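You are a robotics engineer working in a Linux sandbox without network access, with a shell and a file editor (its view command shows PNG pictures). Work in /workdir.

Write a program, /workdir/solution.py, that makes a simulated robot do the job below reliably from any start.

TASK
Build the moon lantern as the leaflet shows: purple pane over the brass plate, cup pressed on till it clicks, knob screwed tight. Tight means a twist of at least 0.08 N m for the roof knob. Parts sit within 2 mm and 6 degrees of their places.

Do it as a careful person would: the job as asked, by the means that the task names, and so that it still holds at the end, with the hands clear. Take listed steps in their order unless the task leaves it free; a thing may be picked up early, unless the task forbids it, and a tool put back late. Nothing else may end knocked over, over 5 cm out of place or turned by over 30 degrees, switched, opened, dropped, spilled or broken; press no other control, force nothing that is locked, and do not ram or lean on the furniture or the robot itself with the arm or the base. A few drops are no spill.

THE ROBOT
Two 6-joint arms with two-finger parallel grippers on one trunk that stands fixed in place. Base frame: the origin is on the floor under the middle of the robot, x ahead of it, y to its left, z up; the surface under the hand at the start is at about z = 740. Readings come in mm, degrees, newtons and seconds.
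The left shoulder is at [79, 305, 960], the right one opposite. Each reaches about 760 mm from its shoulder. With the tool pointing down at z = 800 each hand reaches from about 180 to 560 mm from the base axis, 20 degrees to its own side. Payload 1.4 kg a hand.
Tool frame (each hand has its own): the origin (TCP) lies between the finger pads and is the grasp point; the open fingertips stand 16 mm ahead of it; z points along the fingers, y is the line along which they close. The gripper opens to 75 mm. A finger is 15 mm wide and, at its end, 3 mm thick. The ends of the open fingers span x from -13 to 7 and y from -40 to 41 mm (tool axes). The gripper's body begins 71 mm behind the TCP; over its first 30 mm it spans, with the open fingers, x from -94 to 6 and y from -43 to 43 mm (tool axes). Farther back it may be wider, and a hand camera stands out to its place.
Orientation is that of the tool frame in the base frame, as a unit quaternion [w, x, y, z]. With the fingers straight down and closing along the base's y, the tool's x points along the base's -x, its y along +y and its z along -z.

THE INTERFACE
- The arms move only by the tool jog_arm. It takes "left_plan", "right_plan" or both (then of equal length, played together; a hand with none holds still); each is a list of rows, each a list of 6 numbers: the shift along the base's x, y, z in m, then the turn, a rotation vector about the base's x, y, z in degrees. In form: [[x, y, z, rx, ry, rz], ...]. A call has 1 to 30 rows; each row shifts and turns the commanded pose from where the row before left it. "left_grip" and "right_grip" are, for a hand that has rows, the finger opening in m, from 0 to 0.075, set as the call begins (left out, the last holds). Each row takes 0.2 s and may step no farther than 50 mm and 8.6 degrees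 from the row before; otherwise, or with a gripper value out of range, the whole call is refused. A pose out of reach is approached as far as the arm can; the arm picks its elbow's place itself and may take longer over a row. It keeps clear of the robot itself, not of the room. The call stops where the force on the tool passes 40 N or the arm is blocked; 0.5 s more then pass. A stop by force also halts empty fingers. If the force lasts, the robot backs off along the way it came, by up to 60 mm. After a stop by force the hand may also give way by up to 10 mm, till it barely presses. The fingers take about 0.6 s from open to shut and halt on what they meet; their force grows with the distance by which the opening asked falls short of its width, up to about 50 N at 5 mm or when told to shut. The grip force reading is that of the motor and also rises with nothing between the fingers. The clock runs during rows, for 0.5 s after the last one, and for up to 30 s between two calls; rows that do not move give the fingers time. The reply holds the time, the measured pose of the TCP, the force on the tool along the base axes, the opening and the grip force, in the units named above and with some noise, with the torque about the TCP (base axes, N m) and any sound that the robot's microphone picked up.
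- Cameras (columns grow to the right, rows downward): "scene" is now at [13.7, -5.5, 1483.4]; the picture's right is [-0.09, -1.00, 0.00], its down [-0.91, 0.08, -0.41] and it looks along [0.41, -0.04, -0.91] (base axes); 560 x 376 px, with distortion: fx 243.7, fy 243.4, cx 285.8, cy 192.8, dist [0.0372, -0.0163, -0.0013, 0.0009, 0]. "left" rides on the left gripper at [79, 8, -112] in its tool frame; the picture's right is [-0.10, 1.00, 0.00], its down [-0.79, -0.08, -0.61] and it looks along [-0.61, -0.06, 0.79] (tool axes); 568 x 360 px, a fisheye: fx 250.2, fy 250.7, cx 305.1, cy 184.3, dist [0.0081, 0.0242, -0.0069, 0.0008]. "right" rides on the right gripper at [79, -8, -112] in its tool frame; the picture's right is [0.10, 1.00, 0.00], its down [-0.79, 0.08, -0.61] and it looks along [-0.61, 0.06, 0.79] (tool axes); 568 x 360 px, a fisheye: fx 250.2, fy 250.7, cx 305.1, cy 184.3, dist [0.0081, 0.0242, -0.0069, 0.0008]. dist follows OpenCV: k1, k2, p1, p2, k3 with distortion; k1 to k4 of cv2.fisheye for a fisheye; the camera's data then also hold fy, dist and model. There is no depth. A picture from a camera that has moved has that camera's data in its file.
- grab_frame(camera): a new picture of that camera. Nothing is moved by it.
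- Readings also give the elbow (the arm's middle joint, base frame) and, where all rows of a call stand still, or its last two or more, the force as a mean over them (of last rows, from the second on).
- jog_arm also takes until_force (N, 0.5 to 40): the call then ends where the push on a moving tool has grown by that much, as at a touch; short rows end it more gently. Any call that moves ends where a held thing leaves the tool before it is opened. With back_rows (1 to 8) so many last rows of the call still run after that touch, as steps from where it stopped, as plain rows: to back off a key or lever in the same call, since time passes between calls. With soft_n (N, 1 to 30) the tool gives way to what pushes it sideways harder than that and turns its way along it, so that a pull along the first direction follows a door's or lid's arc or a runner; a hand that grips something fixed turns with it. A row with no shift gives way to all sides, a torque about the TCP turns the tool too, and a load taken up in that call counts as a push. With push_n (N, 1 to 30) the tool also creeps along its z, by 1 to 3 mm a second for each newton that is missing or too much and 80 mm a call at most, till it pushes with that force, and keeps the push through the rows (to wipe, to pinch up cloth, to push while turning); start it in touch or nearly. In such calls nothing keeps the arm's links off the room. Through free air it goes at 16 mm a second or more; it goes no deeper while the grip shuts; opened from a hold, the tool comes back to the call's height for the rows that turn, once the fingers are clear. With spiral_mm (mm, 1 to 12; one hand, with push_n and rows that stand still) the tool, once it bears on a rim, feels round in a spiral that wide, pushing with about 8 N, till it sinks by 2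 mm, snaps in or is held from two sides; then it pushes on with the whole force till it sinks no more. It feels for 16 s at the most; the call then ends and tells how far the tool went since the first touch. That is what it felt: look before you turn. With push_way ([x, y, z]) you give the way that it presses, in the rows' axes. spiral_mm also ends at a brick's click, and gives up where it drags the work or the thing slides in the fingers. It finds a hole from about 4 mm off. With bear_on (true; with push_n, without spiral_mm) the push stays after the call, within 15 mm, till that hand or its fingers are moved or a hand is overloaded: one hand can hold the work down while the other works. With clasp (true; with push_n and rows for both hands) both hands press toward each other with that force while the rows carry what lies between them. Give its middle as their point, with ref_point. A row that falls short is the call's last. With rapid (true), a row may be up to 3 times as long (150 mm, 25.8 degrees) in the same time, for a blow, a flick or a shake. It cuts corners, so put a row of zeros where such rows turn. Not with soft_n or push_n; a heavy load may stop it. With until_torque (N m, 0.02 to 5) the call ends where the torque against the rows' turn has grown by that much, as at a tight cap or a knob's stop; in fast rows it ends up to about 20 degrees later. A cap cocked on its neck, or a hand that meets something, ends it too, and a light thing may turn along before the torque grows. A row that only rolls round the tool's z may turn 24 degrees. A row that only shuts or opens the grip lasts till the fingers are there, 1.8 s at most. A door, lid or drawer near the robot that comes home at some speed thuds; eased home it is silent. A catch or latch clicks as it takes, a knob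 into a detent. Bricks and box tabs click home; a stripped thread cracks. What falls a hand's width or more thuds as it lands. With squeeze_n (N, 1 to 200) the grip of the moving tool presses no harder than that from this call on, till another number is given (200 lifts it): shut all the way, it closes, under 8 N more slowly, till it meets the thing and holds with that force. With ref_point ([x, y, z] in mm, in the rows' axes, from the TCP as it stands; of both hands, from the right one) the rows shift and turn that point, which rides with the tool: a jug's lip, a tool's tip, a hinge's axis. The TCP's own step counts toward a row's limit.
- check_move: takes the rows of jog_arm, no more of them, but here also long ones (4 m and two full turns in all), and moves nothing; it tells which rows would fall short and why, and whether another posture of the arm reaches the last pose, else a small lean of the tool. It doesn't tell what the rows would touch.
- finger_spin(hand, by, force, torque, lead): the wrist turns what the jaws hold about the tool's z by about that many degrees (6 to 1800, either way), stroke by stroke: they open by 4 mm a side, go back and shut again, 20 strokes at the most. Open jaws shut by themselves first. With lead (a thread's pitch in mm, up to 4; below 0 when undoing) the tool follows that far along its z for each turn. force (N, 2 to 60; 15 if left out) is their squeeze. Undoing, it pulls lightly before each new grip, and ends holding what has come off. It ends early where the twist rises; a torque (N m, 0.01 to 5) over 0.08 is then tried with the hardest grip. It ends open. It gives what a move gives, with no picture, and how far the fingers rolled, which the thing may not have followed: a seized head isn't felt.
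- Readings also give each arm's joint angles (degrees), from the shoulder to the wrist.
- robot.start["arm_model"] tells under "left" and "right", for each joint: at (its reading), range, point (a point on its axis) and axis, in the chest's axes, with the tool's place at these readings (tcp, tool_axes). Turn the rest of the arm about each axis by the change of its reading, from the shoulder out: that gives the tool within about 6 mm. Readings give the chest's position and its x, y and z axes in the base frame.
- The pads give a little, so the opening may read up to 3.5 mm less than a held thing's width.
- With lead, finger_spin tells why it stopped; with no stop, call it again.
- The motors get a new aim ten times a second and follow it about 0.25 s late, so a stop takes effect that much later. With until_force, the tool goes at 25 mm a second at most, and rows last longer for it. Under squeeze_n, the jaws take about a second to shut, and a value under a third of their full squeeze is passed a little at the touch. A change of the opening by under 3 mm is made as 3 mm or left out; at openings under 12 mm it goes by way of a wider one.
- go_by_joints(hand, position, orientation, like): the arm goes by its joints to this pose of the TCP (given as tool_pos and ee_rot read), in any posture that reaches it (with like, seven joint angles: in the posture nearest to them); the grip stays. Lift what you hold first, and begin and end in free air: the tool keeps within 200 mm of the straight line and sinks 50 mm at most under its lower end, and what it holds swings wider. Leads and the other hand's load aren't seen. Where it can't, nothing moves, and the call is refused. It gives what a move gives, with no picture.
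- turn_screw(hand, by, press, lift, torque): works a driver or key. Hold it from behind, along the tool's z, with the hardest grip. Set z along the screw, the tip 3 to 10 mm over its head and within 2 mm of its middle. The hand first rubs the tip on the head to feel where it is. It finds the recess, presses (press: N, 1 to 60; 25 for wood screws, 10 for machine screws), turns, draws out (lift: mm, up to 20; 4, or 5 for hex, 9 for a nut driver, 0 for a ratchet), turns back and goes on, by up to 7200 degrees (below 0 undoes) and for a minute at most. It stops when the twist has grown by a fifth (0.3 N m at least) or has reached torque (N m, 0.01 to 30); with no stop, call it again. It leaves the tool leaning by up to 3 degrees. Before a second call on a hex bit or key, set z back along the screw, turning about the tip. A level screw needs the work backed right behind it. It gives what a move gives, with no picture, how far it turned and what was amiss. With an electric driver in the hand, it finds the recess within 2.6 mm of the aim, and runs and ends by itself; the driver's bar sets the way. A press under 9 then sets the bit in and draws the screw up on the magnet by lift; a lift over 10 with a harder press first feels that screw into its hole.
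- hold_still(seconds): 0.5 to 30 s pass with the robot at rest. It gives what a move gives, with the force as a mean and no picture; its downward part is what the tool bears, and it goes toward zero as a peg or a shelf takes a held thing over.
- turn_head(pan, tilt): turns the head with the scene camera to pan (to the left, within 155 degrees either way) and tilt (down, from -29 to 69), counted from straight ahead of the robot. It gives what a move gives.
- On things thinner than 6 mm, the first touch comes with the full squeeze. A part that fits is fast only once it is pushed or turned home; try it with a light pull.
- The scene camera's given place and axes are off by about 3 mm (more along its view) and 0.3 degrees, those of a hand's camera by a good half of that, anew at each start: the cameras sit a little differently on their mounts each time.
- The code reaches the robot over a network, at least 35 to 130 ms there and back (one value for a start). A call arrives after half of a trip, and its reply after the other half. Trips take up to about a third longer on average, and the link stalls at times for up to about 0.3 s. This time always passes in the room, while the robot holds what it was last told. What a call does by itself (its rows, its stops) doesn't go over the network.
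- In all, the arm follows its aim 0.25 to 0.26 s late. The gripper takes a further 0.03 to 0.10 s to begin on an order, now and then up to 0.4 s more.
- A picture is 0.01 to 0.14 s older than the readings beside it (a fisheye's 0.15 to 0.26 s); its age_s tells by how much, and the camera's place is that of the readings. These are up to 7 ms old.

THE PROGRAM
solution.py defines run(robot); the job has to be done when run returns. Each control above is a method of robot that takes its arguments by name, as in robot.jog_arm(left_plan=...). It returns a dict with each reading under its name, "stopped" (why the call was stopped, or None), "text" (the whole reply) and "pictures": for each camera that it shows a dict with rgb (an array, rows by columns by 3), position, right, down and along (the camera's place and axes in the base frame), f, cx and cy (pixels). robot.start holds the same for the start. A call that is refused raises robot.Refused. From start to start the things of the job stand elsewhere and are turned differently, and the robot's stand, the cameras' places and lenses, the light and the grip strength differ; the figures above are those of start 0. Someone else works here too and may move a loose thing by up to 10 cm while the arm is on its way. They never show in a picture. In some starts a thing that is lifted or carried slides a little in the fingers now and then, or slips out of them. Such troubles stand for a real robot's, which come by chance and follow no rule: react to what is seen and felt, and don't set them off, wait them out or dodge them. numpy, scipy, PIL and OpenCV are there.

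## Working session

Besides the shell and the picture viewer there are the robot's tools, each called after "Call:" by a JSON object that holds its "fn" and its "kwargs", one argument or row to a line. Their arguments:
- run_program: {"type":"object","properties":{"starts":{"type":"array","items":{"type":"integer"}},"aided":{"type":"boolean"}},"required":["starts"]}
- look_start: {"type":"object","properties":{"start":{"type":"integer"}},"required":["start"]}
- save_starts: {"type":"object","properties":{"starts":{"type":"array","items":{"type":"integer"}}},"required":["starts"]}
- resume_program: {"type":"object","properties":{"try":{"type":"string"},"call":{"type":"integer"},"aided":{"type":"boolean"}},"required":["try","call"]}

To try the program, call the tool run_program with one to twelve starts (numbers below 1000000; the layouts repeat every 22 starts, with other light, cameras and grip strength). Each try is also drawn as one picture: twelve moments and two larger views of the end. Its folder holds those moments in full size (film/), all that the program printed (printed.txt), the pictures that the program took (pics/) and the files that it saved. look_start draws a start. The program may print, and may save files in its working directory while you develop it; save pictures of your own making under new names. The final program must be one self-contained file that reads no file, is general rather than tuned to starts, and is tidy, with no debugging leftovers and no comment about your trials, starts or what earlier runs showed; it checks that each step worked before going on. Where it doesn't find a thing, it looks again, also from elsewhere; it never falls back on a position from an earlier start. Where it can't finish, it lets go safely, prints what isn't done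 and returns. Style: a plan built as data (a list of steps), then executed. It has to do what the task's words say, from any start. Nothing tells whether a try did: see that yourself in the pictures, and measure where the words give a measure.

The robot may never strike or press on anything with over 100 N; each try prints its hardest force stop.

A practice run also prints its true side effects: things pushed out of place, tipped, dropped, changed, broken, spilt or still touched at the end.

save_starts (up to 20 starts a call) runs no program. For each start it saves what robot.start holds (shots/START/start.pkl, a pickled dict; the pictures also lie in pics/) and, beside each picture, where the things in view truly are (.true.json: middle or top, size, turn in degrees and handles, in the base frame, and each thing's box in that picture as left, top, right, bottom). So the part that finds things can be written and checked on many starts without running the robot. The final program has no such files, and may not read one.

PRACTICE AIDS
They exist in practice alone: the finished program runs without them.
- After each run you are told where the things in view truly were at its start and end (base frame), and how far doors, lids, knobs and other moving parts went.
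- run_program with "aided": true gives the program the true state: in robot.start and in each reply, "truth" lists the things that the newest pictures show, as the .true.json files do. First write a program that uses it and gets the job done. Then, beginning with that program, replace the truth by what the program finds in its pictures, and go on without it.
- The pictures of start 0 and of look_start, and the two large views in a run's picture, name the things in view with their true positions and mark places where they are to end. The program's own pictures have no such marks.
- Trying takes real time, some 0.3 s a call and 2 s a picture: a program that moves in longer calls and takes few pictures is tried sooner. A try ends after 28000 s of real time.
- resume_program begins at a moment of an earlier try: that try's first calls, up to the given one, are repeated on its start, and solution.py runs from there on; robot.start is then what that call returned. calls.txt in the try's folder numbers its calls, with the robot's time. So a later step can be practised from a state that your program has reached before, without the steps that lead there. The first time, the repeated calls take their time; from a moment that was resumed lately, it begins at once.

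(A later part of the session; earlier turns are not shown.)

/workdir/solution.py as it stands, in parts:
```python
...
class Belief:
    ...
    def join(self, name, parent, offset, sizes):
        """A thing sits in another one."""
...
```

Call:
{"fn": "run_program", "kwargs": {
  "starts": [320,155,157,159,161,163,165,189,191,193,195]
}}

```text
start 320: the program ran to its end; ended at 1658 s after 675 calls; force stops 0; side effects: none; picture: runs/056_start320/film.png
truly, at the start (base frame, mm): lantern base middle [450.0, -210.0, 754.0], turned 77.0 degrees; battery candle middle [679.0, 119.0, 771.0], turned 127.0 degrees; grooved post middle [558.0, 305.0, 809.0], turned -90.0 degrees; grooved post middle [558.0, 245.0, 809.0], turned 0.0 degrees; grooved post middle [558.0, 185.0, 809.0], turned -90.0 degrees; grooved post middle [558.0, 125.0, 809.0], turned 0.0 degrees; lantern pane middle [526.0, -376.0, 797.0], turned -88.0 degrees; lantern pane middle [414.0, -380.0, 797.0], turned -88.0 degrees; lantern pane middle [582.0, -374.0, 797.0], turned -88.0 degrees; lantern pane middle [470.0, -378.0, 797.0], turned -88.0 degrees; lantern crown middle [465.0, -26.0, 746.0], turned -120.0 degrees; lantern roof middle [638.0, -219.0, 773.0], turned 136.0 degrees; candle cup middle [370.0, 215.0, 750.0], turned -128.0 degrees; roof knob middle [474.0, 330.0, 754.0], turned 41.0 degrees; pane holder middle [500.0, -377.0, 752.0], turned -88.0 degrees; post holder middle [558.0, 215.0, 750.0], turned -90.0 degrees
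truly, at the end (base frame, mm): lantern base middle [416.0, -34.0, 754.0], turned 60.0 degrees; grooved post middle [478.0, -17.0, 811.0], turned 150.0 degrees; grooved post middle [355.0, -50.0, 811.0], turned -30.0 degrees; grooved post middle [400.0, 28.0, 811.0], turned -120.0 degrees; grooved post middle [432.0, -95.0, 811.0], turned 60.0 degrees; lantern pane middle [439.0, 5.0, 811.0], turned -31.0 degrees; lantern pane middle [377.0, -11.0, 811.0], turned 59.0 degrees; lantern crown middle [416.0, -34.0, 868.0], turned -121.0 degrees; lantern roof middle [416.0, -34.0, 899.0], turned 59.0 degrees; roof knob middle [416.0, -34.0, 940.0], turned 103.0 degrees
Trying to bring the base within reach: the left arm stopped in row 30 (left hand): the held thing left the tool; the commanded pose is now the measured one.
The lantern is built.

start 155: the program ran to its end; ended at 1347 s after 561 calls; force stops 0; side effects: none; picture: runs/056_start155/film.png
truly, at the start (base frame, mm): lantern base middle [458.0, -39.0, 754.0], turned -173.0 degrees; battery candle middle [303.0, 327.0, 771.0], turned 126.0 degrees; grooved post middle [459.0, 320.0, 809.0], turned -67.0 degrees; grooved post middle [482.0, 264.0, 809.0], turned 23.0 degrees; grooved post middle [506.0, 209.0, 809.0], turned -67.0 degrees; grooved post middle [529.0, 154.0, 809.0], turned 23.0 degrees; lantern pane middle [407.0, -357.0, 797.0], turned -100.0 degrees; lantern pane middle [296.0, -337.0, 797.0], turned -100.0 degrees; lantern pane middle [462.0, -367.0, 797.0], turned -100.0 degrees; lantern pane middle [352.0, -347.0, 797.0], turned -100.0 degrees; lantern crown middle [332.0, 173.0, 746.0], turned -97.0 degrees; lantern roof middle [395.0, -195.0, 773.0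], turned 83.0 degrees; candle cup middle [318.0, -54.0, 750.0], turned 15.0 degrees; roof knob middle [400.0, 403.0, 754.0], turned -4.0 degrees; pane holder middle [381.0, -353.0, 752.0], turned -100.0 degrees; post holder middle [494.0, 237.0, 750.0], turned -67.0 degrees
truly, at the end (base frame, mm): lantern base middle [331.0, -13.0, 754.0], turned 178.0 degrees; grooved post middle [377.0, 30.0, 811.0], turned 178.0 degrees; grooved post middle [284.0, -57.0, 811.0], turned -2.0 degrees; grooved post middle [287.0, 34.0, 811.0], turned -92.0 degrees; lantern pane middle [332.0, 32.0, 811.0], turned 178.0 degrees; lantern pane middle [286.0, -11.0, 811.0], turned -92.0 degrees; lantern crown middle [331.0, -13.0, 868.0], turned 178.0 degrees; lantern roof middle [331.0, -13.0, 899.0], turned 87.0 degrees; roof knob middle [331.0, -13.0, 940.0], turned 111.0 degrees; pane holder middle [381.0, -353.0, 752.0], turned -100.0 degrees
The lantern is built.

start 157: the program ran to its end; ended at 1651 s after 654 calls; force stops 0; side effects: none; picture: runs/056_start157/film.png
truly, at the start (base frame, mm): lantern base middle [540.0, 86.0, 754.0], turned 179.0 degrees; battery candle middle [567.0, 241.0, 771.0], turned -177.0 degrees; grooved post middle [467.0, 409.0, 809.0], turned -91.0 degrees; grooved post middle [465.0, 349.0, 809.0], turned -1.0 degrees; grooved post middle [464.0, 289.0, 809.0], turned -91.0 degrees; grooved post middle [463.0, 229.0, 809.0], turned -1.0 degrees; lantern pane middle [431.0, -274.0, 797.0], turned -88.0 degrees; lantern pane middle [319.0, -277.0, 797.0], turned -88.0 degrees; lantern pane middle [487.0, -272.0, 797.0], turned -88.0 degrees; lantern pane middle [375.0, -275.0, 797.0], turned -88.0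 degrees; lantern crown middle [350.0, 185.0, 746.0], turned -94.0 degrees; lantern roof middle [481.0, -99.0, 773.0], turned 78.0 degrees; candle cup middle [319.0, 13.0, 750.0], turned 9.0 degrees; roof knob middle [306.0, 418.0, 754.0], turned -100.0 degrees; pane holder middle [405.0, -274.0, 752.0], turned -88.0 degrees; post holder middle [465.0, 319.0, 750.0], turned -91.0 degrees
truly, at the end (base frame, mm): lantern base middle [318.0, -62.0, 754.0], turned 156.0 degrees; grooved post middle [296.0, -2.0, 811.0], turned -114.0 degrees; grooved post middle [378.0, -40.0, 811.0], turned 156.0 degrees; grooved post middle [258.0, -84.0, 811.0], turned -24.0 degrees; lantern pane middle [337.0, -21.0, 811.0], turned 155.0 degrees; lantern pane middle [277.0, -43.0, 811.0], turned -115.0 degrees; lantern crown middle [318.0, -62.0, 868.0], turned -115.0 degrees; lantern roof middle [318.0, -62.0, 899.0], turned -25.0 degrees; roof knob middle [318.0, -62.0, 940.0], turned 96.0 degrees
The lantern is built.

start 159: the program ran to its end; ended at 1608 s after 664 calls; force stops 0; side effects: none; picture: runs/056_start159/film.png
truly, at the start (base frame, mm): lantern base middle [534.0, 98.0, 754.0], turned 167.0 degrees; battery candle middle [340.0, 394.0, 771.0], turned 120.0 degrees; grooved post middle [614.0, 472.0, 809.0], turned -91.0 degrees; grooved post middle [613.0, 412.0, 809.0], turned -1.0 degrees; grooved post middle [612.0, 352.0, 809.0], turned -91.0 degrees; grooved post middle [611.0, 292.0, 809.0], turned -1.0 degrees; lantern pane middle [537.0, -253.0, 797.0], turned -89.0 degrees; lantern pane middle [425.0, -254.0, 797.0], turned -89.0 degrees; lantern pane middle [593.0, -252.0, 797.0], turned -89.0 degrees;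 lantern pane middle [481.0, -253.0, 797.0], turned -89.0 degrees; lantern crown middle [427.0, 264.0, 746.0], turned -80.0 degrees; lantern roof middle [482.0, -105.0, 773.0], turned -93.0 degrees; candle cup middle [381.0, 74.0, 750.0], turned -76.0 degrees; roof knob middle [497.0, 563.0, 754.0], turned -29.0 degrees; pane holder middle [511.0, -253.0, 752.0], turned -89.0 degrees; post holder middle [613.0, 382.0, 750.0], turned -91.0 degrees
truly, at the end (base frame, mm): lantern base middle [390.0, -25.0, 754.0], turned 174.0 degrees; grooved post middle [439.0, 15.0, 811.0], turned 174.0 degrees; grooved post middle [350.0, 25.0, 811.0], turned -96.0 degrees; grooved post middle [340.0, -65.0, 811.0], turned -6.0 degrees; lantern pane middle [395.0, 20.0, 811.0], turned 173.0 degrees; lantern pane middle [345.0, -20.0, 811.0], turned -97.0 degrees; lantern crown middle [390.0, -25.0, 868.0], turned -97.0 degrees; lantern roof middle [390.0, -25.0, 899.0], turned -97.0 degrees; roof knob middle [390.0, -25.0, 940.0], turned 109.0 degrees
The lantern is built.

start 161: the program ran to its end; ended at 2613 s after 1091 calls; force stops 0; side effects: none; picture: runs/056_start161/film.png
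truly, at the start (base frame, mm): lantern base middle [504.0, 79.0, 754.0], turned 93.0 degrees; battery candle middle [587.0, 227.0, 771.0], turned 26.0 degrees; grooved post middle [491.0, 389.0, 809.0], turned -101.0 degrees; grooved post middle [479.0, 330.0, 809.0], turned -11.0 degrees; grooved post middle [468.0, 271.0, 809.0], turned -101.0 degrees; grooved post middle [456.0, 212.0, 809.0], turned -11.0 degrees; lantern pane middle [602.0, -302.0, 797.0], turned -98.0 degrees; lantern pane middle [491.0, -287.0, 797.0], turned -98.0 degrees; lantern pane middle [658.0, -309.0, 797.0], turned -98.0 degrees; lantern pane middle [547.0, -295.0, 797.0], turned -98.0 degrees; lantern crown middle [521.0, 573.0, 746.0], turned 42.0 degrees; lantern roof middle [477.0, -140.0, 773.0], turned -79.0 degrees; candle cup middle [637.0, -81.0, 750.0], turned -22.0 degrees; roof knob middle [654.0, 359.0, 754.0], turned 40.0 degrees; post holder middle [473.0, 300.0, 750.0], turned -101.0 degrees; pane holder middle [576.0, -299.0, 752.0], turned -98.0 degrees
truly, at the end (base frame, mm): lantern base middle [419.0, -22.0, 754.0], turned 87.0 degrees; grooved post middle [371.0, -64.0, 811.0], turned -3.0 degrees; grooved post middle [377.0, 26.0, 811.0], turned -93.0 degrees; lantern pane middle [374.0, -19.0, 811.0], turned -94.0 degrees; lantern crown middle [419.0, -22.0, 868.0], turned -4.0 degrees; lantern roof middle [419.0, -22.0, 899.0], turned -95.0 degrees; roof knob middle [419.0, -22.0, 940.0], turned -171.0 degrees
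Trying to raise post 2 of 4: the right arm came to rest off its aim.
Trying to slide the yellow pane in: the yellow does not go in.
Trying to slide the yellow pane in: the yellow does not go in.
The lantern is built.

start 163: the program ran to its end; ended at 1462 s after 618 calls; force stops 0; side effects: none; picture: runs/056_start163/film.png
truly, at the start (base frame, mm): lantern base middle [495.0, 2.0, 754.0], turned -93.0 degrees; battery candle middle [378.0, 329.0, 771.0], turned -126.0 degrees; grooved post middle [533.0, 340.0, 809.0], turned -90.0 degrees; grooved post middle [534.0, 280.0, 809.0], turned 0.0 degrees; grooved post middle [534.0, 220.0, 809.0], turned -90.0 degrees; grooved post middle [534.0, 160.0, 809.0], turned 0.0 degrees; lantern pane middle [492.0, -357.0, 797.0], turned -108.0 degrees; lantern pane middle [385.0, -321.0, 797.0], turned -108.0 degrees; lantern pane middle [545.0, -374.0, 797.0], turned -108.0 degrees; lantern pane middle [438.0, -339.0, 797.0], turned -108.0 degrees; lantern crown middle [405.0, 180.0, 746.0], turned -76.0 degrees; lantern roof middle [490.0, -165.0, 773.0], turned 10.0 degrees; candle cup middle [360.0, -169.0, 750.0], turned 121.0 degrees; roof knob middle [620.0, 162.0, 754.0], turned 88.0 degrees; pane holder middle [467.0, -349.0, 752.0], turned -108.0 degrees; post holder middle [534.0, 250.0, 750.0], turned -90.0 degrees
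truly, at the end (base frame, mm): lantern base middle [371.0, -17.0, 754.0], turned -116.0 degrees; grooved post middle [350.0, 43.0, 811.0], turned -116.0 degrees; grooved post middle [311.0, -38.0, 811.0], turned -26.0 degrees; grooved post middle [392.0, -77.0, 811.0], turned 64.0 degrees; lantern pane middle [331.0, 3.0, 811.0], turned -116.0 degrees; lantern crown middle [371.0, -17.0, 868.0], turned -116.0 degrees; lantern roof middle [371.0, -17.0, 899.0], turned -27.0 degrees; roof knob middle [371.0, -17.0, 940.0], turned -156.0 degrees
Trying to put the roof on: the right arm stopped in row 6 (right hand): the held thing left the tool; the commanded pose is now the measured one.
The lantern is built.

start 165: the program ran to its end; ended at 1488 s after 598 calls; force stops 0; side effects: none; picture: runs/056_start165/film.png
truly, at the start (base frame, mm): lantern base middle [527.0, 26.0, 754.0], turned 82.0 degrees; battery candle middle [336.0, 395.0, 771.0], turned 88.0 degrees; grooved post middle [545.0, 380.0, 809.0], turned -73.0 degrees; grooved post middle [562.0, 322.0, 809.0], turned 17.0 degrees; grooved post middle [580.0, 265.0, 809.0], turned -73.0 degrees; grooved post middle [597.0, 207.0, 809.0], turned 17.0 degrees; lantern pane middle [464.0, -358.0, 797.0], turned -108.0 degrees; lantern pane middle [358.0, -323.0, 797.0], turned -108.0 degrees; lantern pane middle [518.0, -376.0, 797.0], turned -108.0 degrees; lantern pane middle [411.0, -341.0, 797.0], turned -108.0 degrees; lantern crown middle [403.0, 268.0, 746.0], turned -30.0 degrees; lantern roof middle [549.0, -140.0, 773.0], turned 69.0 degrees; candle cup middle [342.0, -69.0, 750.0], turned -17.0 degrees; roof knob middle [466.0, 441.0, 754.0], turned -14.0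 degrees; pane holder middle [440.0, -350.0, 752.0], turned -108.0 degrees; post holder middle [571.0, 293.0, 750.0], turned -73.0 degrees
truly, at the end (base frame, mm): lantern base middle [370.0, -28.0, 754.0], turned 74.0 degrees; grooved post middle [340.0, 28.0, 811.0], turned -106.0 degrees; grooved post middle [401.0, -84.0, 811.0], turned 74.0 degrees; grooved post middle [426.0, 3.0, 811.0], turned 164.0 degrees; grooved post middle [314.0, -58.0, 811.0], turned -16.0 degrees; lantern pane middle [382.0, 16.0, 811.0], turned 163.0 degrees; lantern pane middle [327.0, -15.0, 811.0], turned -106.0 degrees; lantern pane middle [357.0, -71.0, 811.0], turned 164.0 degrees; lantern crown middle [370.0, -28.0, 868.0], turned -107.0 degrees; lantern roof middle [370.0, -28.0, 899.0], turned 73.0 degrees; roof knob middle [370.0, -28.0, 940.0], turned 133.0 degrees; pane holder middle [440.0, -350.0, 752.0], turned -108.0 degrees
Trying to set the candle in: the candle is not where it was.
The lantern is built.

start 189: the program ran to its end; ended at 1624 s after 673 calls; force stops 0; side effects: none; picture: runs/056_start189/film.png
truly, at the start (base frame, mm): lantern base middle [487.0, -3.0, 754.0], turned -92.0 degrees; battery candle middle [319.0, 488.0, 771.0], turned 59.0 degrees; grooved post middle [436.0, 315.0, 809.0], turned -93.0 degrees; grooved post middle [432.0, 255.0, 809.0], turned -3.0 degrees; grooved post middle [428.0, 195.0, 809.0], turned -93.0 degrees; grooved post middle [425.0, 135.0, 809.0], turned -3.0 degrees; lantern pane middle [514.0, -392.0, 797.0], turned -111.0 degrees; lantern pane middle [409.0, -353.0, 797.0], turned -111.0 degrees; lantern pane middle [567.0, -412.0, 797.0], turned -111.0 degrees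; lantern pane middle [462.0, -373.0, 797.0], turned -111.0 degrees; lantern crown middle [310.0, 65.0, 746.0], turned -178.0 degrees; lantern roof middle [452.0, -184.0, 773.0], turned 63.0 degrees; candle cup middle [578.0, 113.0, 750.0], turned 50.0 degrees; roof knob middle [404.0, 441.0, 754.0], turned -37.0 degrees; post holder middle [430.0, 225.0, 750.0], turned -93.0 degrees; pane holder middle [490.0, -383.0, 752.0], turned -111.0 degrees
truly, at the end (base frame, mm): lantern base middle [326.0, -44.0, 754.0], turned -138.0 degrees; grooved post middle [390.0, -48.0, 811.0], turned 132.0 degrees; grooved post middle [323.0, -108.0, 811.0], turned 42.0 degrees; grooved post middle [329.0, 19.0, 811.0], turned -138.0 degrees; grooved post middle [262.0, -41.0, 811.0], turned -48.0 degrees; lantern pane middle [296.0, -11.0, 811.0], turned -138.0 degrees; lantern pane middle [292.0, -75.0, 811.0], turned 132.0 degrees; lantern pane middle [360.0, -15.0, 811.0], turned 132.0 degrees; lantern crown middle [326.0, -44.0, 868.0], turned 132.0 degrees; lantern roof middle [326.0, -44.0, 899.0], turned 41.0 degrees; roof knob middle [326.0, -44.0, 940.0], turned 99.0 degrees
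Trying to press the cup on: the cup is not where it was.
The lantern is built.

start 191: the program ran to its end; ended at 1742 s after 766 calls; force stops 0; side effects: none; picture: runs/056_start191/film.png
truly, at the start (base frame, mm): lantern base middle [480.0, -35.0, 754.0], turned -21.0 degrees; battery candle middle [307.0, 335.0, 771.0], turned 60.0 degrees; grooved post middle [464.0, 281.0, 809.0], turned -92.0 degrees; grooved post middle [462.0, 221.0, 809.0], turned -2.0 degrees; grooved post middle [459.0, 161.0, 809.0], turned -92.0 degrees; grooved post middle [457.0, 101.0, 809.0], turned -2.0 degrees; lantern pane middle [468.0, -399.0, 797.0], turned -80.0 degrees; lantern pane middle [357.0, -419.0, 797.0], turned -80.0 degrees; lantern pane middle [523.0, -389.0, 797.0], turned -80.0 degrees; lantern pane middle [412.0, -409.0, 797.0], turned -80.0 degrees; lantern crown middle [342.0, 181.0, 746.0], turned 93.0 degrees; lantern roof middle [522.0, -223.0, 773.0], turned -139.0 degrees; candle cup middle [336.0, -196.0, 750.0], turned 99.0 degrees; roof knob middle [325.0, 13.0, 754.0], turned 19.0 degrees; pane holder middle [442.0, -404.0, 752.0], turned -80.0 degrees; post holder middle [461.0, 191.0, 750.0], turned -92.0 degrees
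truly, at the end (base frame, mm): lantern base middle [483.0, -35.0, 754.0], turned -21.0 degrees; battery candle middle [307.0, 335.0, 771.0], turned 60.0 degrees; grooved post middle [464.0, 281.0, 809.0], turned -92.0 degrees; grooved post middle [462.0, 221.0, 809.0], turned -2.0 degrees; grooved post middle [459.0, 161.0, 809.0], turned -92.0 degrees; grooved post middle [457.0, 101.0, 809.0], turned -2.0 degrees; lantern pane middle [468.0, -399.0, 797.0], turned -80.0 degrees; lantern pane middle [357.0, -419.0, 797.0], turned -80.0 degrees; lantern pane middle [523.0, -389.0, 797.0], turned -80.0 degrees; lantern pane middle [412.0, -409.0, 797.0], turned -80.0 degrees; lantern crown middle [342.0, 181.0, 746.0], turned 93.0 degrees; lantern roof middle [522.0, -223.0, 773.0], turned -139.0 degrees; candle cup middle [355.0, -606.0, 750.0], turned 30.0 degrees; roof knob middle [325.0, 13.0, 754.0], turned 19.0 degrees; pane holder middle [442.0, -404.0, 752.0], turned -80.0 degrees
Trying to press the cup on: the cup does not go in.
Trying to press the cup on: the right arm stopped in row 1 (right hand): the arm was blocked; the commanded pose is now the measured one.
Trying to press the cup on: the cup does not go in.
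Trying to press the cup on: the right arm stopped in row 6 (right hand): the held thing left the tool; the commanded pose is now the measured one.
Trying to press the cup on: the cup does not go in.
Not done: press the cup on; bring the base within reach; set the candle in; raise post 1 of 4; raise post 2 of 4; raise post 3 of 4; raise post 4 of 4; slide the purple pane in; slide the orange pane in; slide the yellow pane in; slide the teal pane in; put the crown on; put the roof on; put the knob on; screw the knob tight; take the hands away.

start 193: the program ran to its end; ended at 1203 s after 498 calls; force stops 0; side effects: none; picture: runs/056_start193/film.png
truly, at the start (base frame, mm): lantern base middle [490.0, 0.0, 754.0], turned -90.0 degrees; battery candle middle [499.0, 400.0, 771.0], turned -122.0 degrees; grooved post middle [526.0, 299.0, 809.0], turned -90.0 degrees; grooved post middle [526.0, 239.0, 809.0], turned 0.0 degrees; grooved post middle [526.0, 179.0, 809.0], turned -90.0 degrees; grooved post middle [526.0, 119.0, 809.0], turned 0.0 degrees; lantern pane middle [500.0, -311.0, 797.0], turned -90.0 degrees; lantern pane middle [388.0, -310.0, 797.0], turned -90.0 degrees; lantern pane middle [556.0, -311.0, 797.0], turned -90.0 degrees; lantern pane middle [444.0, -311.0, 797.0], turned -90.0 degrees; lantern crown middle [385.0, 195.0, 746.0], turned 30.0 degrees; lantern roof middle [471.0, -164.0, 773.0], turned -139.0 degrees; candle cup middle [356.0, 26.0, 750.0], turned 75.0 degrees; roof knob middle [616.0, 144.0, 754.0], turned -12.0 degrees; pane holder middle [474.0, -311.0, 752.0], turned -90.0 degrees; post holder middle [526.0, 209.0, 750.0], turned -90.0 degrees
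truly, at the end (base frame, mm): lantern base middle [372.0, -5.0, 754.0], turned -90.0 degrees; grooved post middle [327.0, 40.0, 811.0], turned -90.0 degrees; grooved post middle [327.0, -50.0, 811.0], turned 0.0 degrees; grooved post middle [417.0, 40.0, 811.0], turned -179.0 degrees; lantern pane middle [327.0, -5.0, 811.0], turned 90.0 degrees; lantern pane middle [372.0, 40.0, 811.0], turned 1.0 degrees; lantern crown middle [373.0, -5.0, 868.0], turned 0.0 degrees; lantern roof middle [373.0, -4.0, 899.0], turned -180.0 degrees; roof knob middle [616.0, 144.0, 754.0], turned -12.0 degrees
Trying to put the knob on: the left arm came to rest off its aim.
Trying to put the knob on: the knob is not where it was.
Trying to put the knob on: the knob is not where it was.
Trying to put the knob on: the knob is not where it was.
Trying to put the knob on: the knob is not where it was.
Not done: put the knob on; screw the knob tight; take the hands away.

start 195: the program ran to its end; ended at 1513 s after 618 calls; force stops 0; side effects: none; picture: runs/056_start195/film.png
truly, at the start (base frame, mm): lantern base middle [440.0, 50.0, 754.0], turned -90.0 degrees; battery candle middle [315.0, 355.0, 771.0], turned 112.0 degrees; grooved post middle [454.0, 380.0, 809.0], turned -88.0 degrees; grooved post middle [456.0, 320.0, 809.0], turned 2.0 degrees; grooved post middle [458.0, 260.0, 809.0], turned -88.0 degrees; grooved post middle [459.0, 200.0, 809.0], turned 2.0 degrees; lantern pane middle [447.0, -284.0, 797.0], turned -86.0 degrees; lantern pane middle [335.0, -292.0, 797.0], turned -86.0 degrees; lantern pane middle [503.0, -280.0, 797.0], turned -86.0 degrees; lantern pane middle [391.0, -288.0, 797.0], turned -86.0 degrees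; lantern crown middle [346.0, 217.0, 746.0], turned 86.0 degrees; lantern roof middle [552.0, -102.0, 773.0], turned -180.0 degrees; candle cup middle [558.0, 329.0, 750.0], turned 8.0 degrees; roof knob middle [422.0, 484.0, 754.0], turned -58.0 degrees; pane holder middle [421.0, -286.0, 752.0], turned -86.0 degrees; post holder middle [457.0, 290.0, 750.0], turned -88.0 degrees
truly, at the end (base frame, mm): lantern base middle [314.0, -49.0, 754.0], turned -110.0 degrees; grooved post middle [287.0, 9.0, 811.0], turned -110.0 degrees; grooved post middle [372.0, -22.0, 811.0], turned 160.0 degrees; grooved post middle [256.0, -75.0, 811.0], turned -20.0 degrees; lantern pane middle [272.0, -33.0, 811.0], turned 69.0 degrees; lantern pane middle [330.0, -7.0, 811.0], turned -21.0 degrees; lantern crown middle [314.0, -49.0, 868.0], turned -21.0 degrees; lantern roof middle [314.0, -49.0, 899.0], turned 159.0 degrees; roof knob middle [314.0, -49.0, 940.0], turned 96.0 degrees
The lantern is built.
```

```bash
cd /workdir && cmp solution.py runs/056_start195/solution.py && echo same && timeout 40 python - <<'EOF'
import glob,cv2,numpy as np
ims=[]
for s,yaw in ((320,60),(155,178),(157,156),(159,174),(161,87),(163,-116),(165,74),(189,-138),(195,-110),(191,None),(193,None)):
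    im=cv2.imread(sorted(glob.glob(f'runs/056_start{s}/film/*.png'))[-1])[60:300,200:520]
    im=cv2.resize((255*(im/255.)**.75).astype(np.uint8),None,fx=1.4,fy=1.4,interpolation=cv2.INTER_CUBIC)
    P=("purple","orange","teal","yellow")
    due='' if yaw is None else '|'.join(n for k,n in sorted(enumerate(P),key=lambda e:(yaw-90+90*e[0])%360) if abs((yaw-90+90*k)%360-180)<62)
    cv2.putText(im,f'{s} {due}',(3,18),0,.7,(0,0,255),2); ims.append(im)
ims.append(ims[0]*0)
cv2.imwrite('v/a.png',np.vstack([np.hstack(ims[i:i+4]) for i in range(0,12,4)]))
EOF
```

```text
same
```

View /workdir/v/a.png

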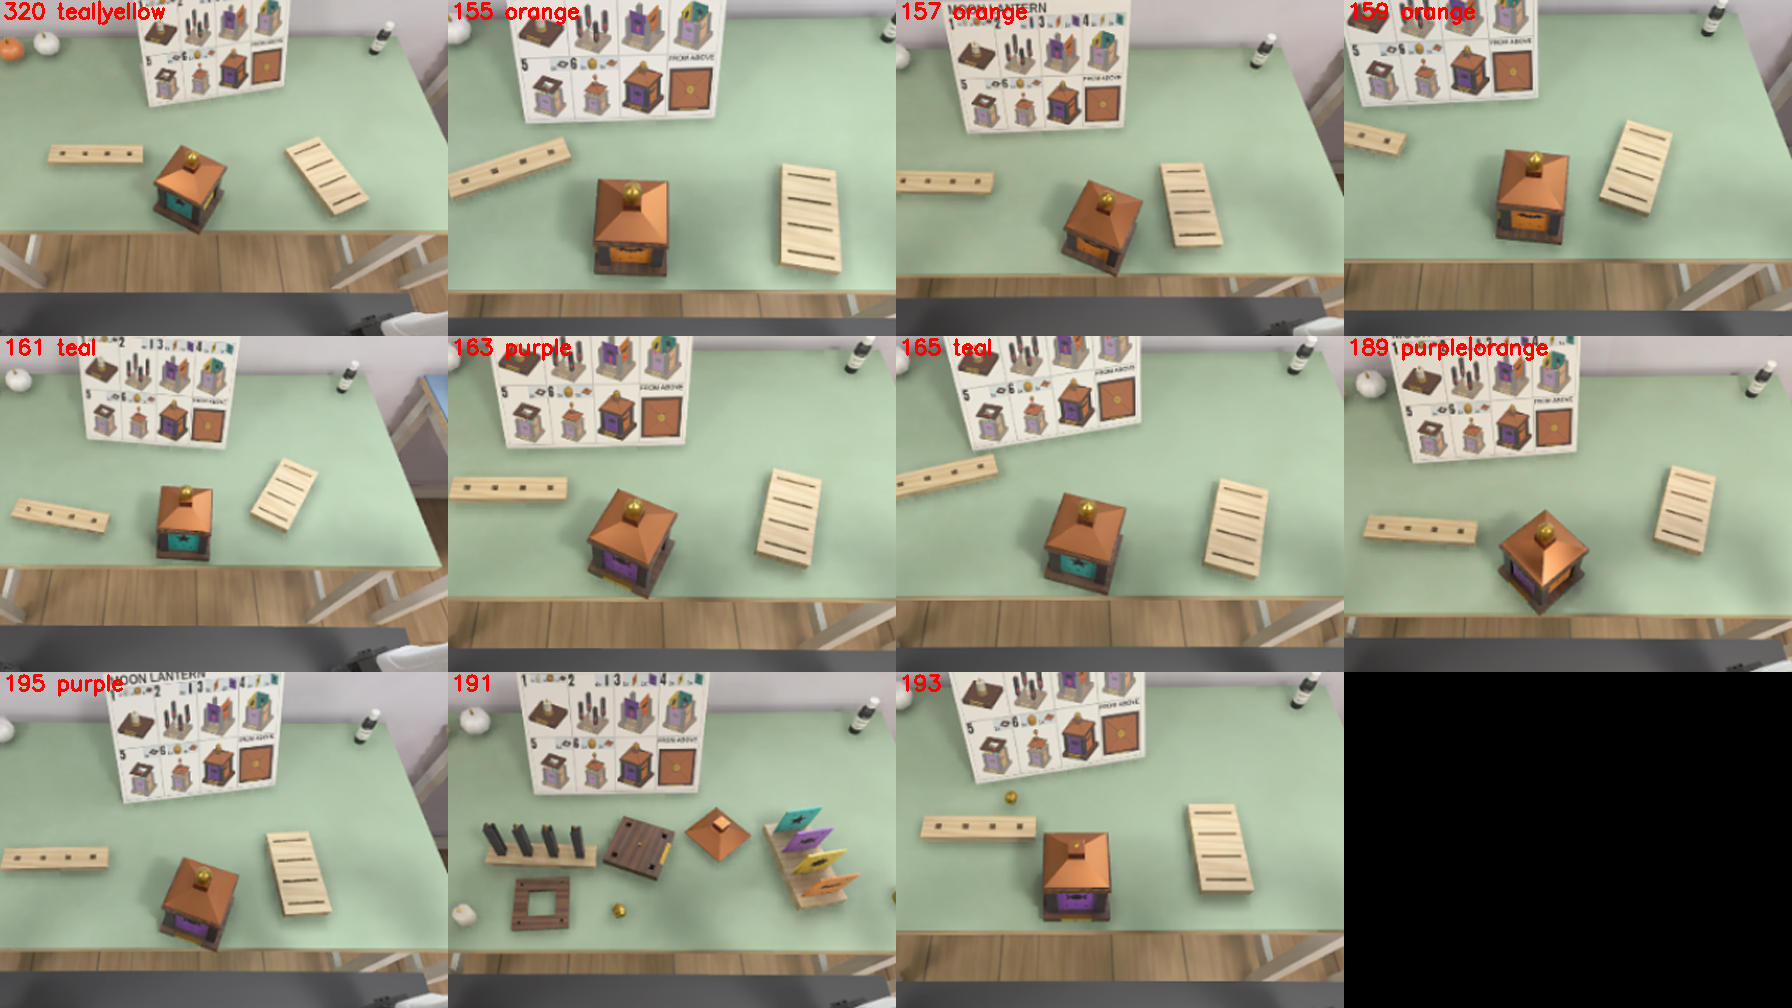

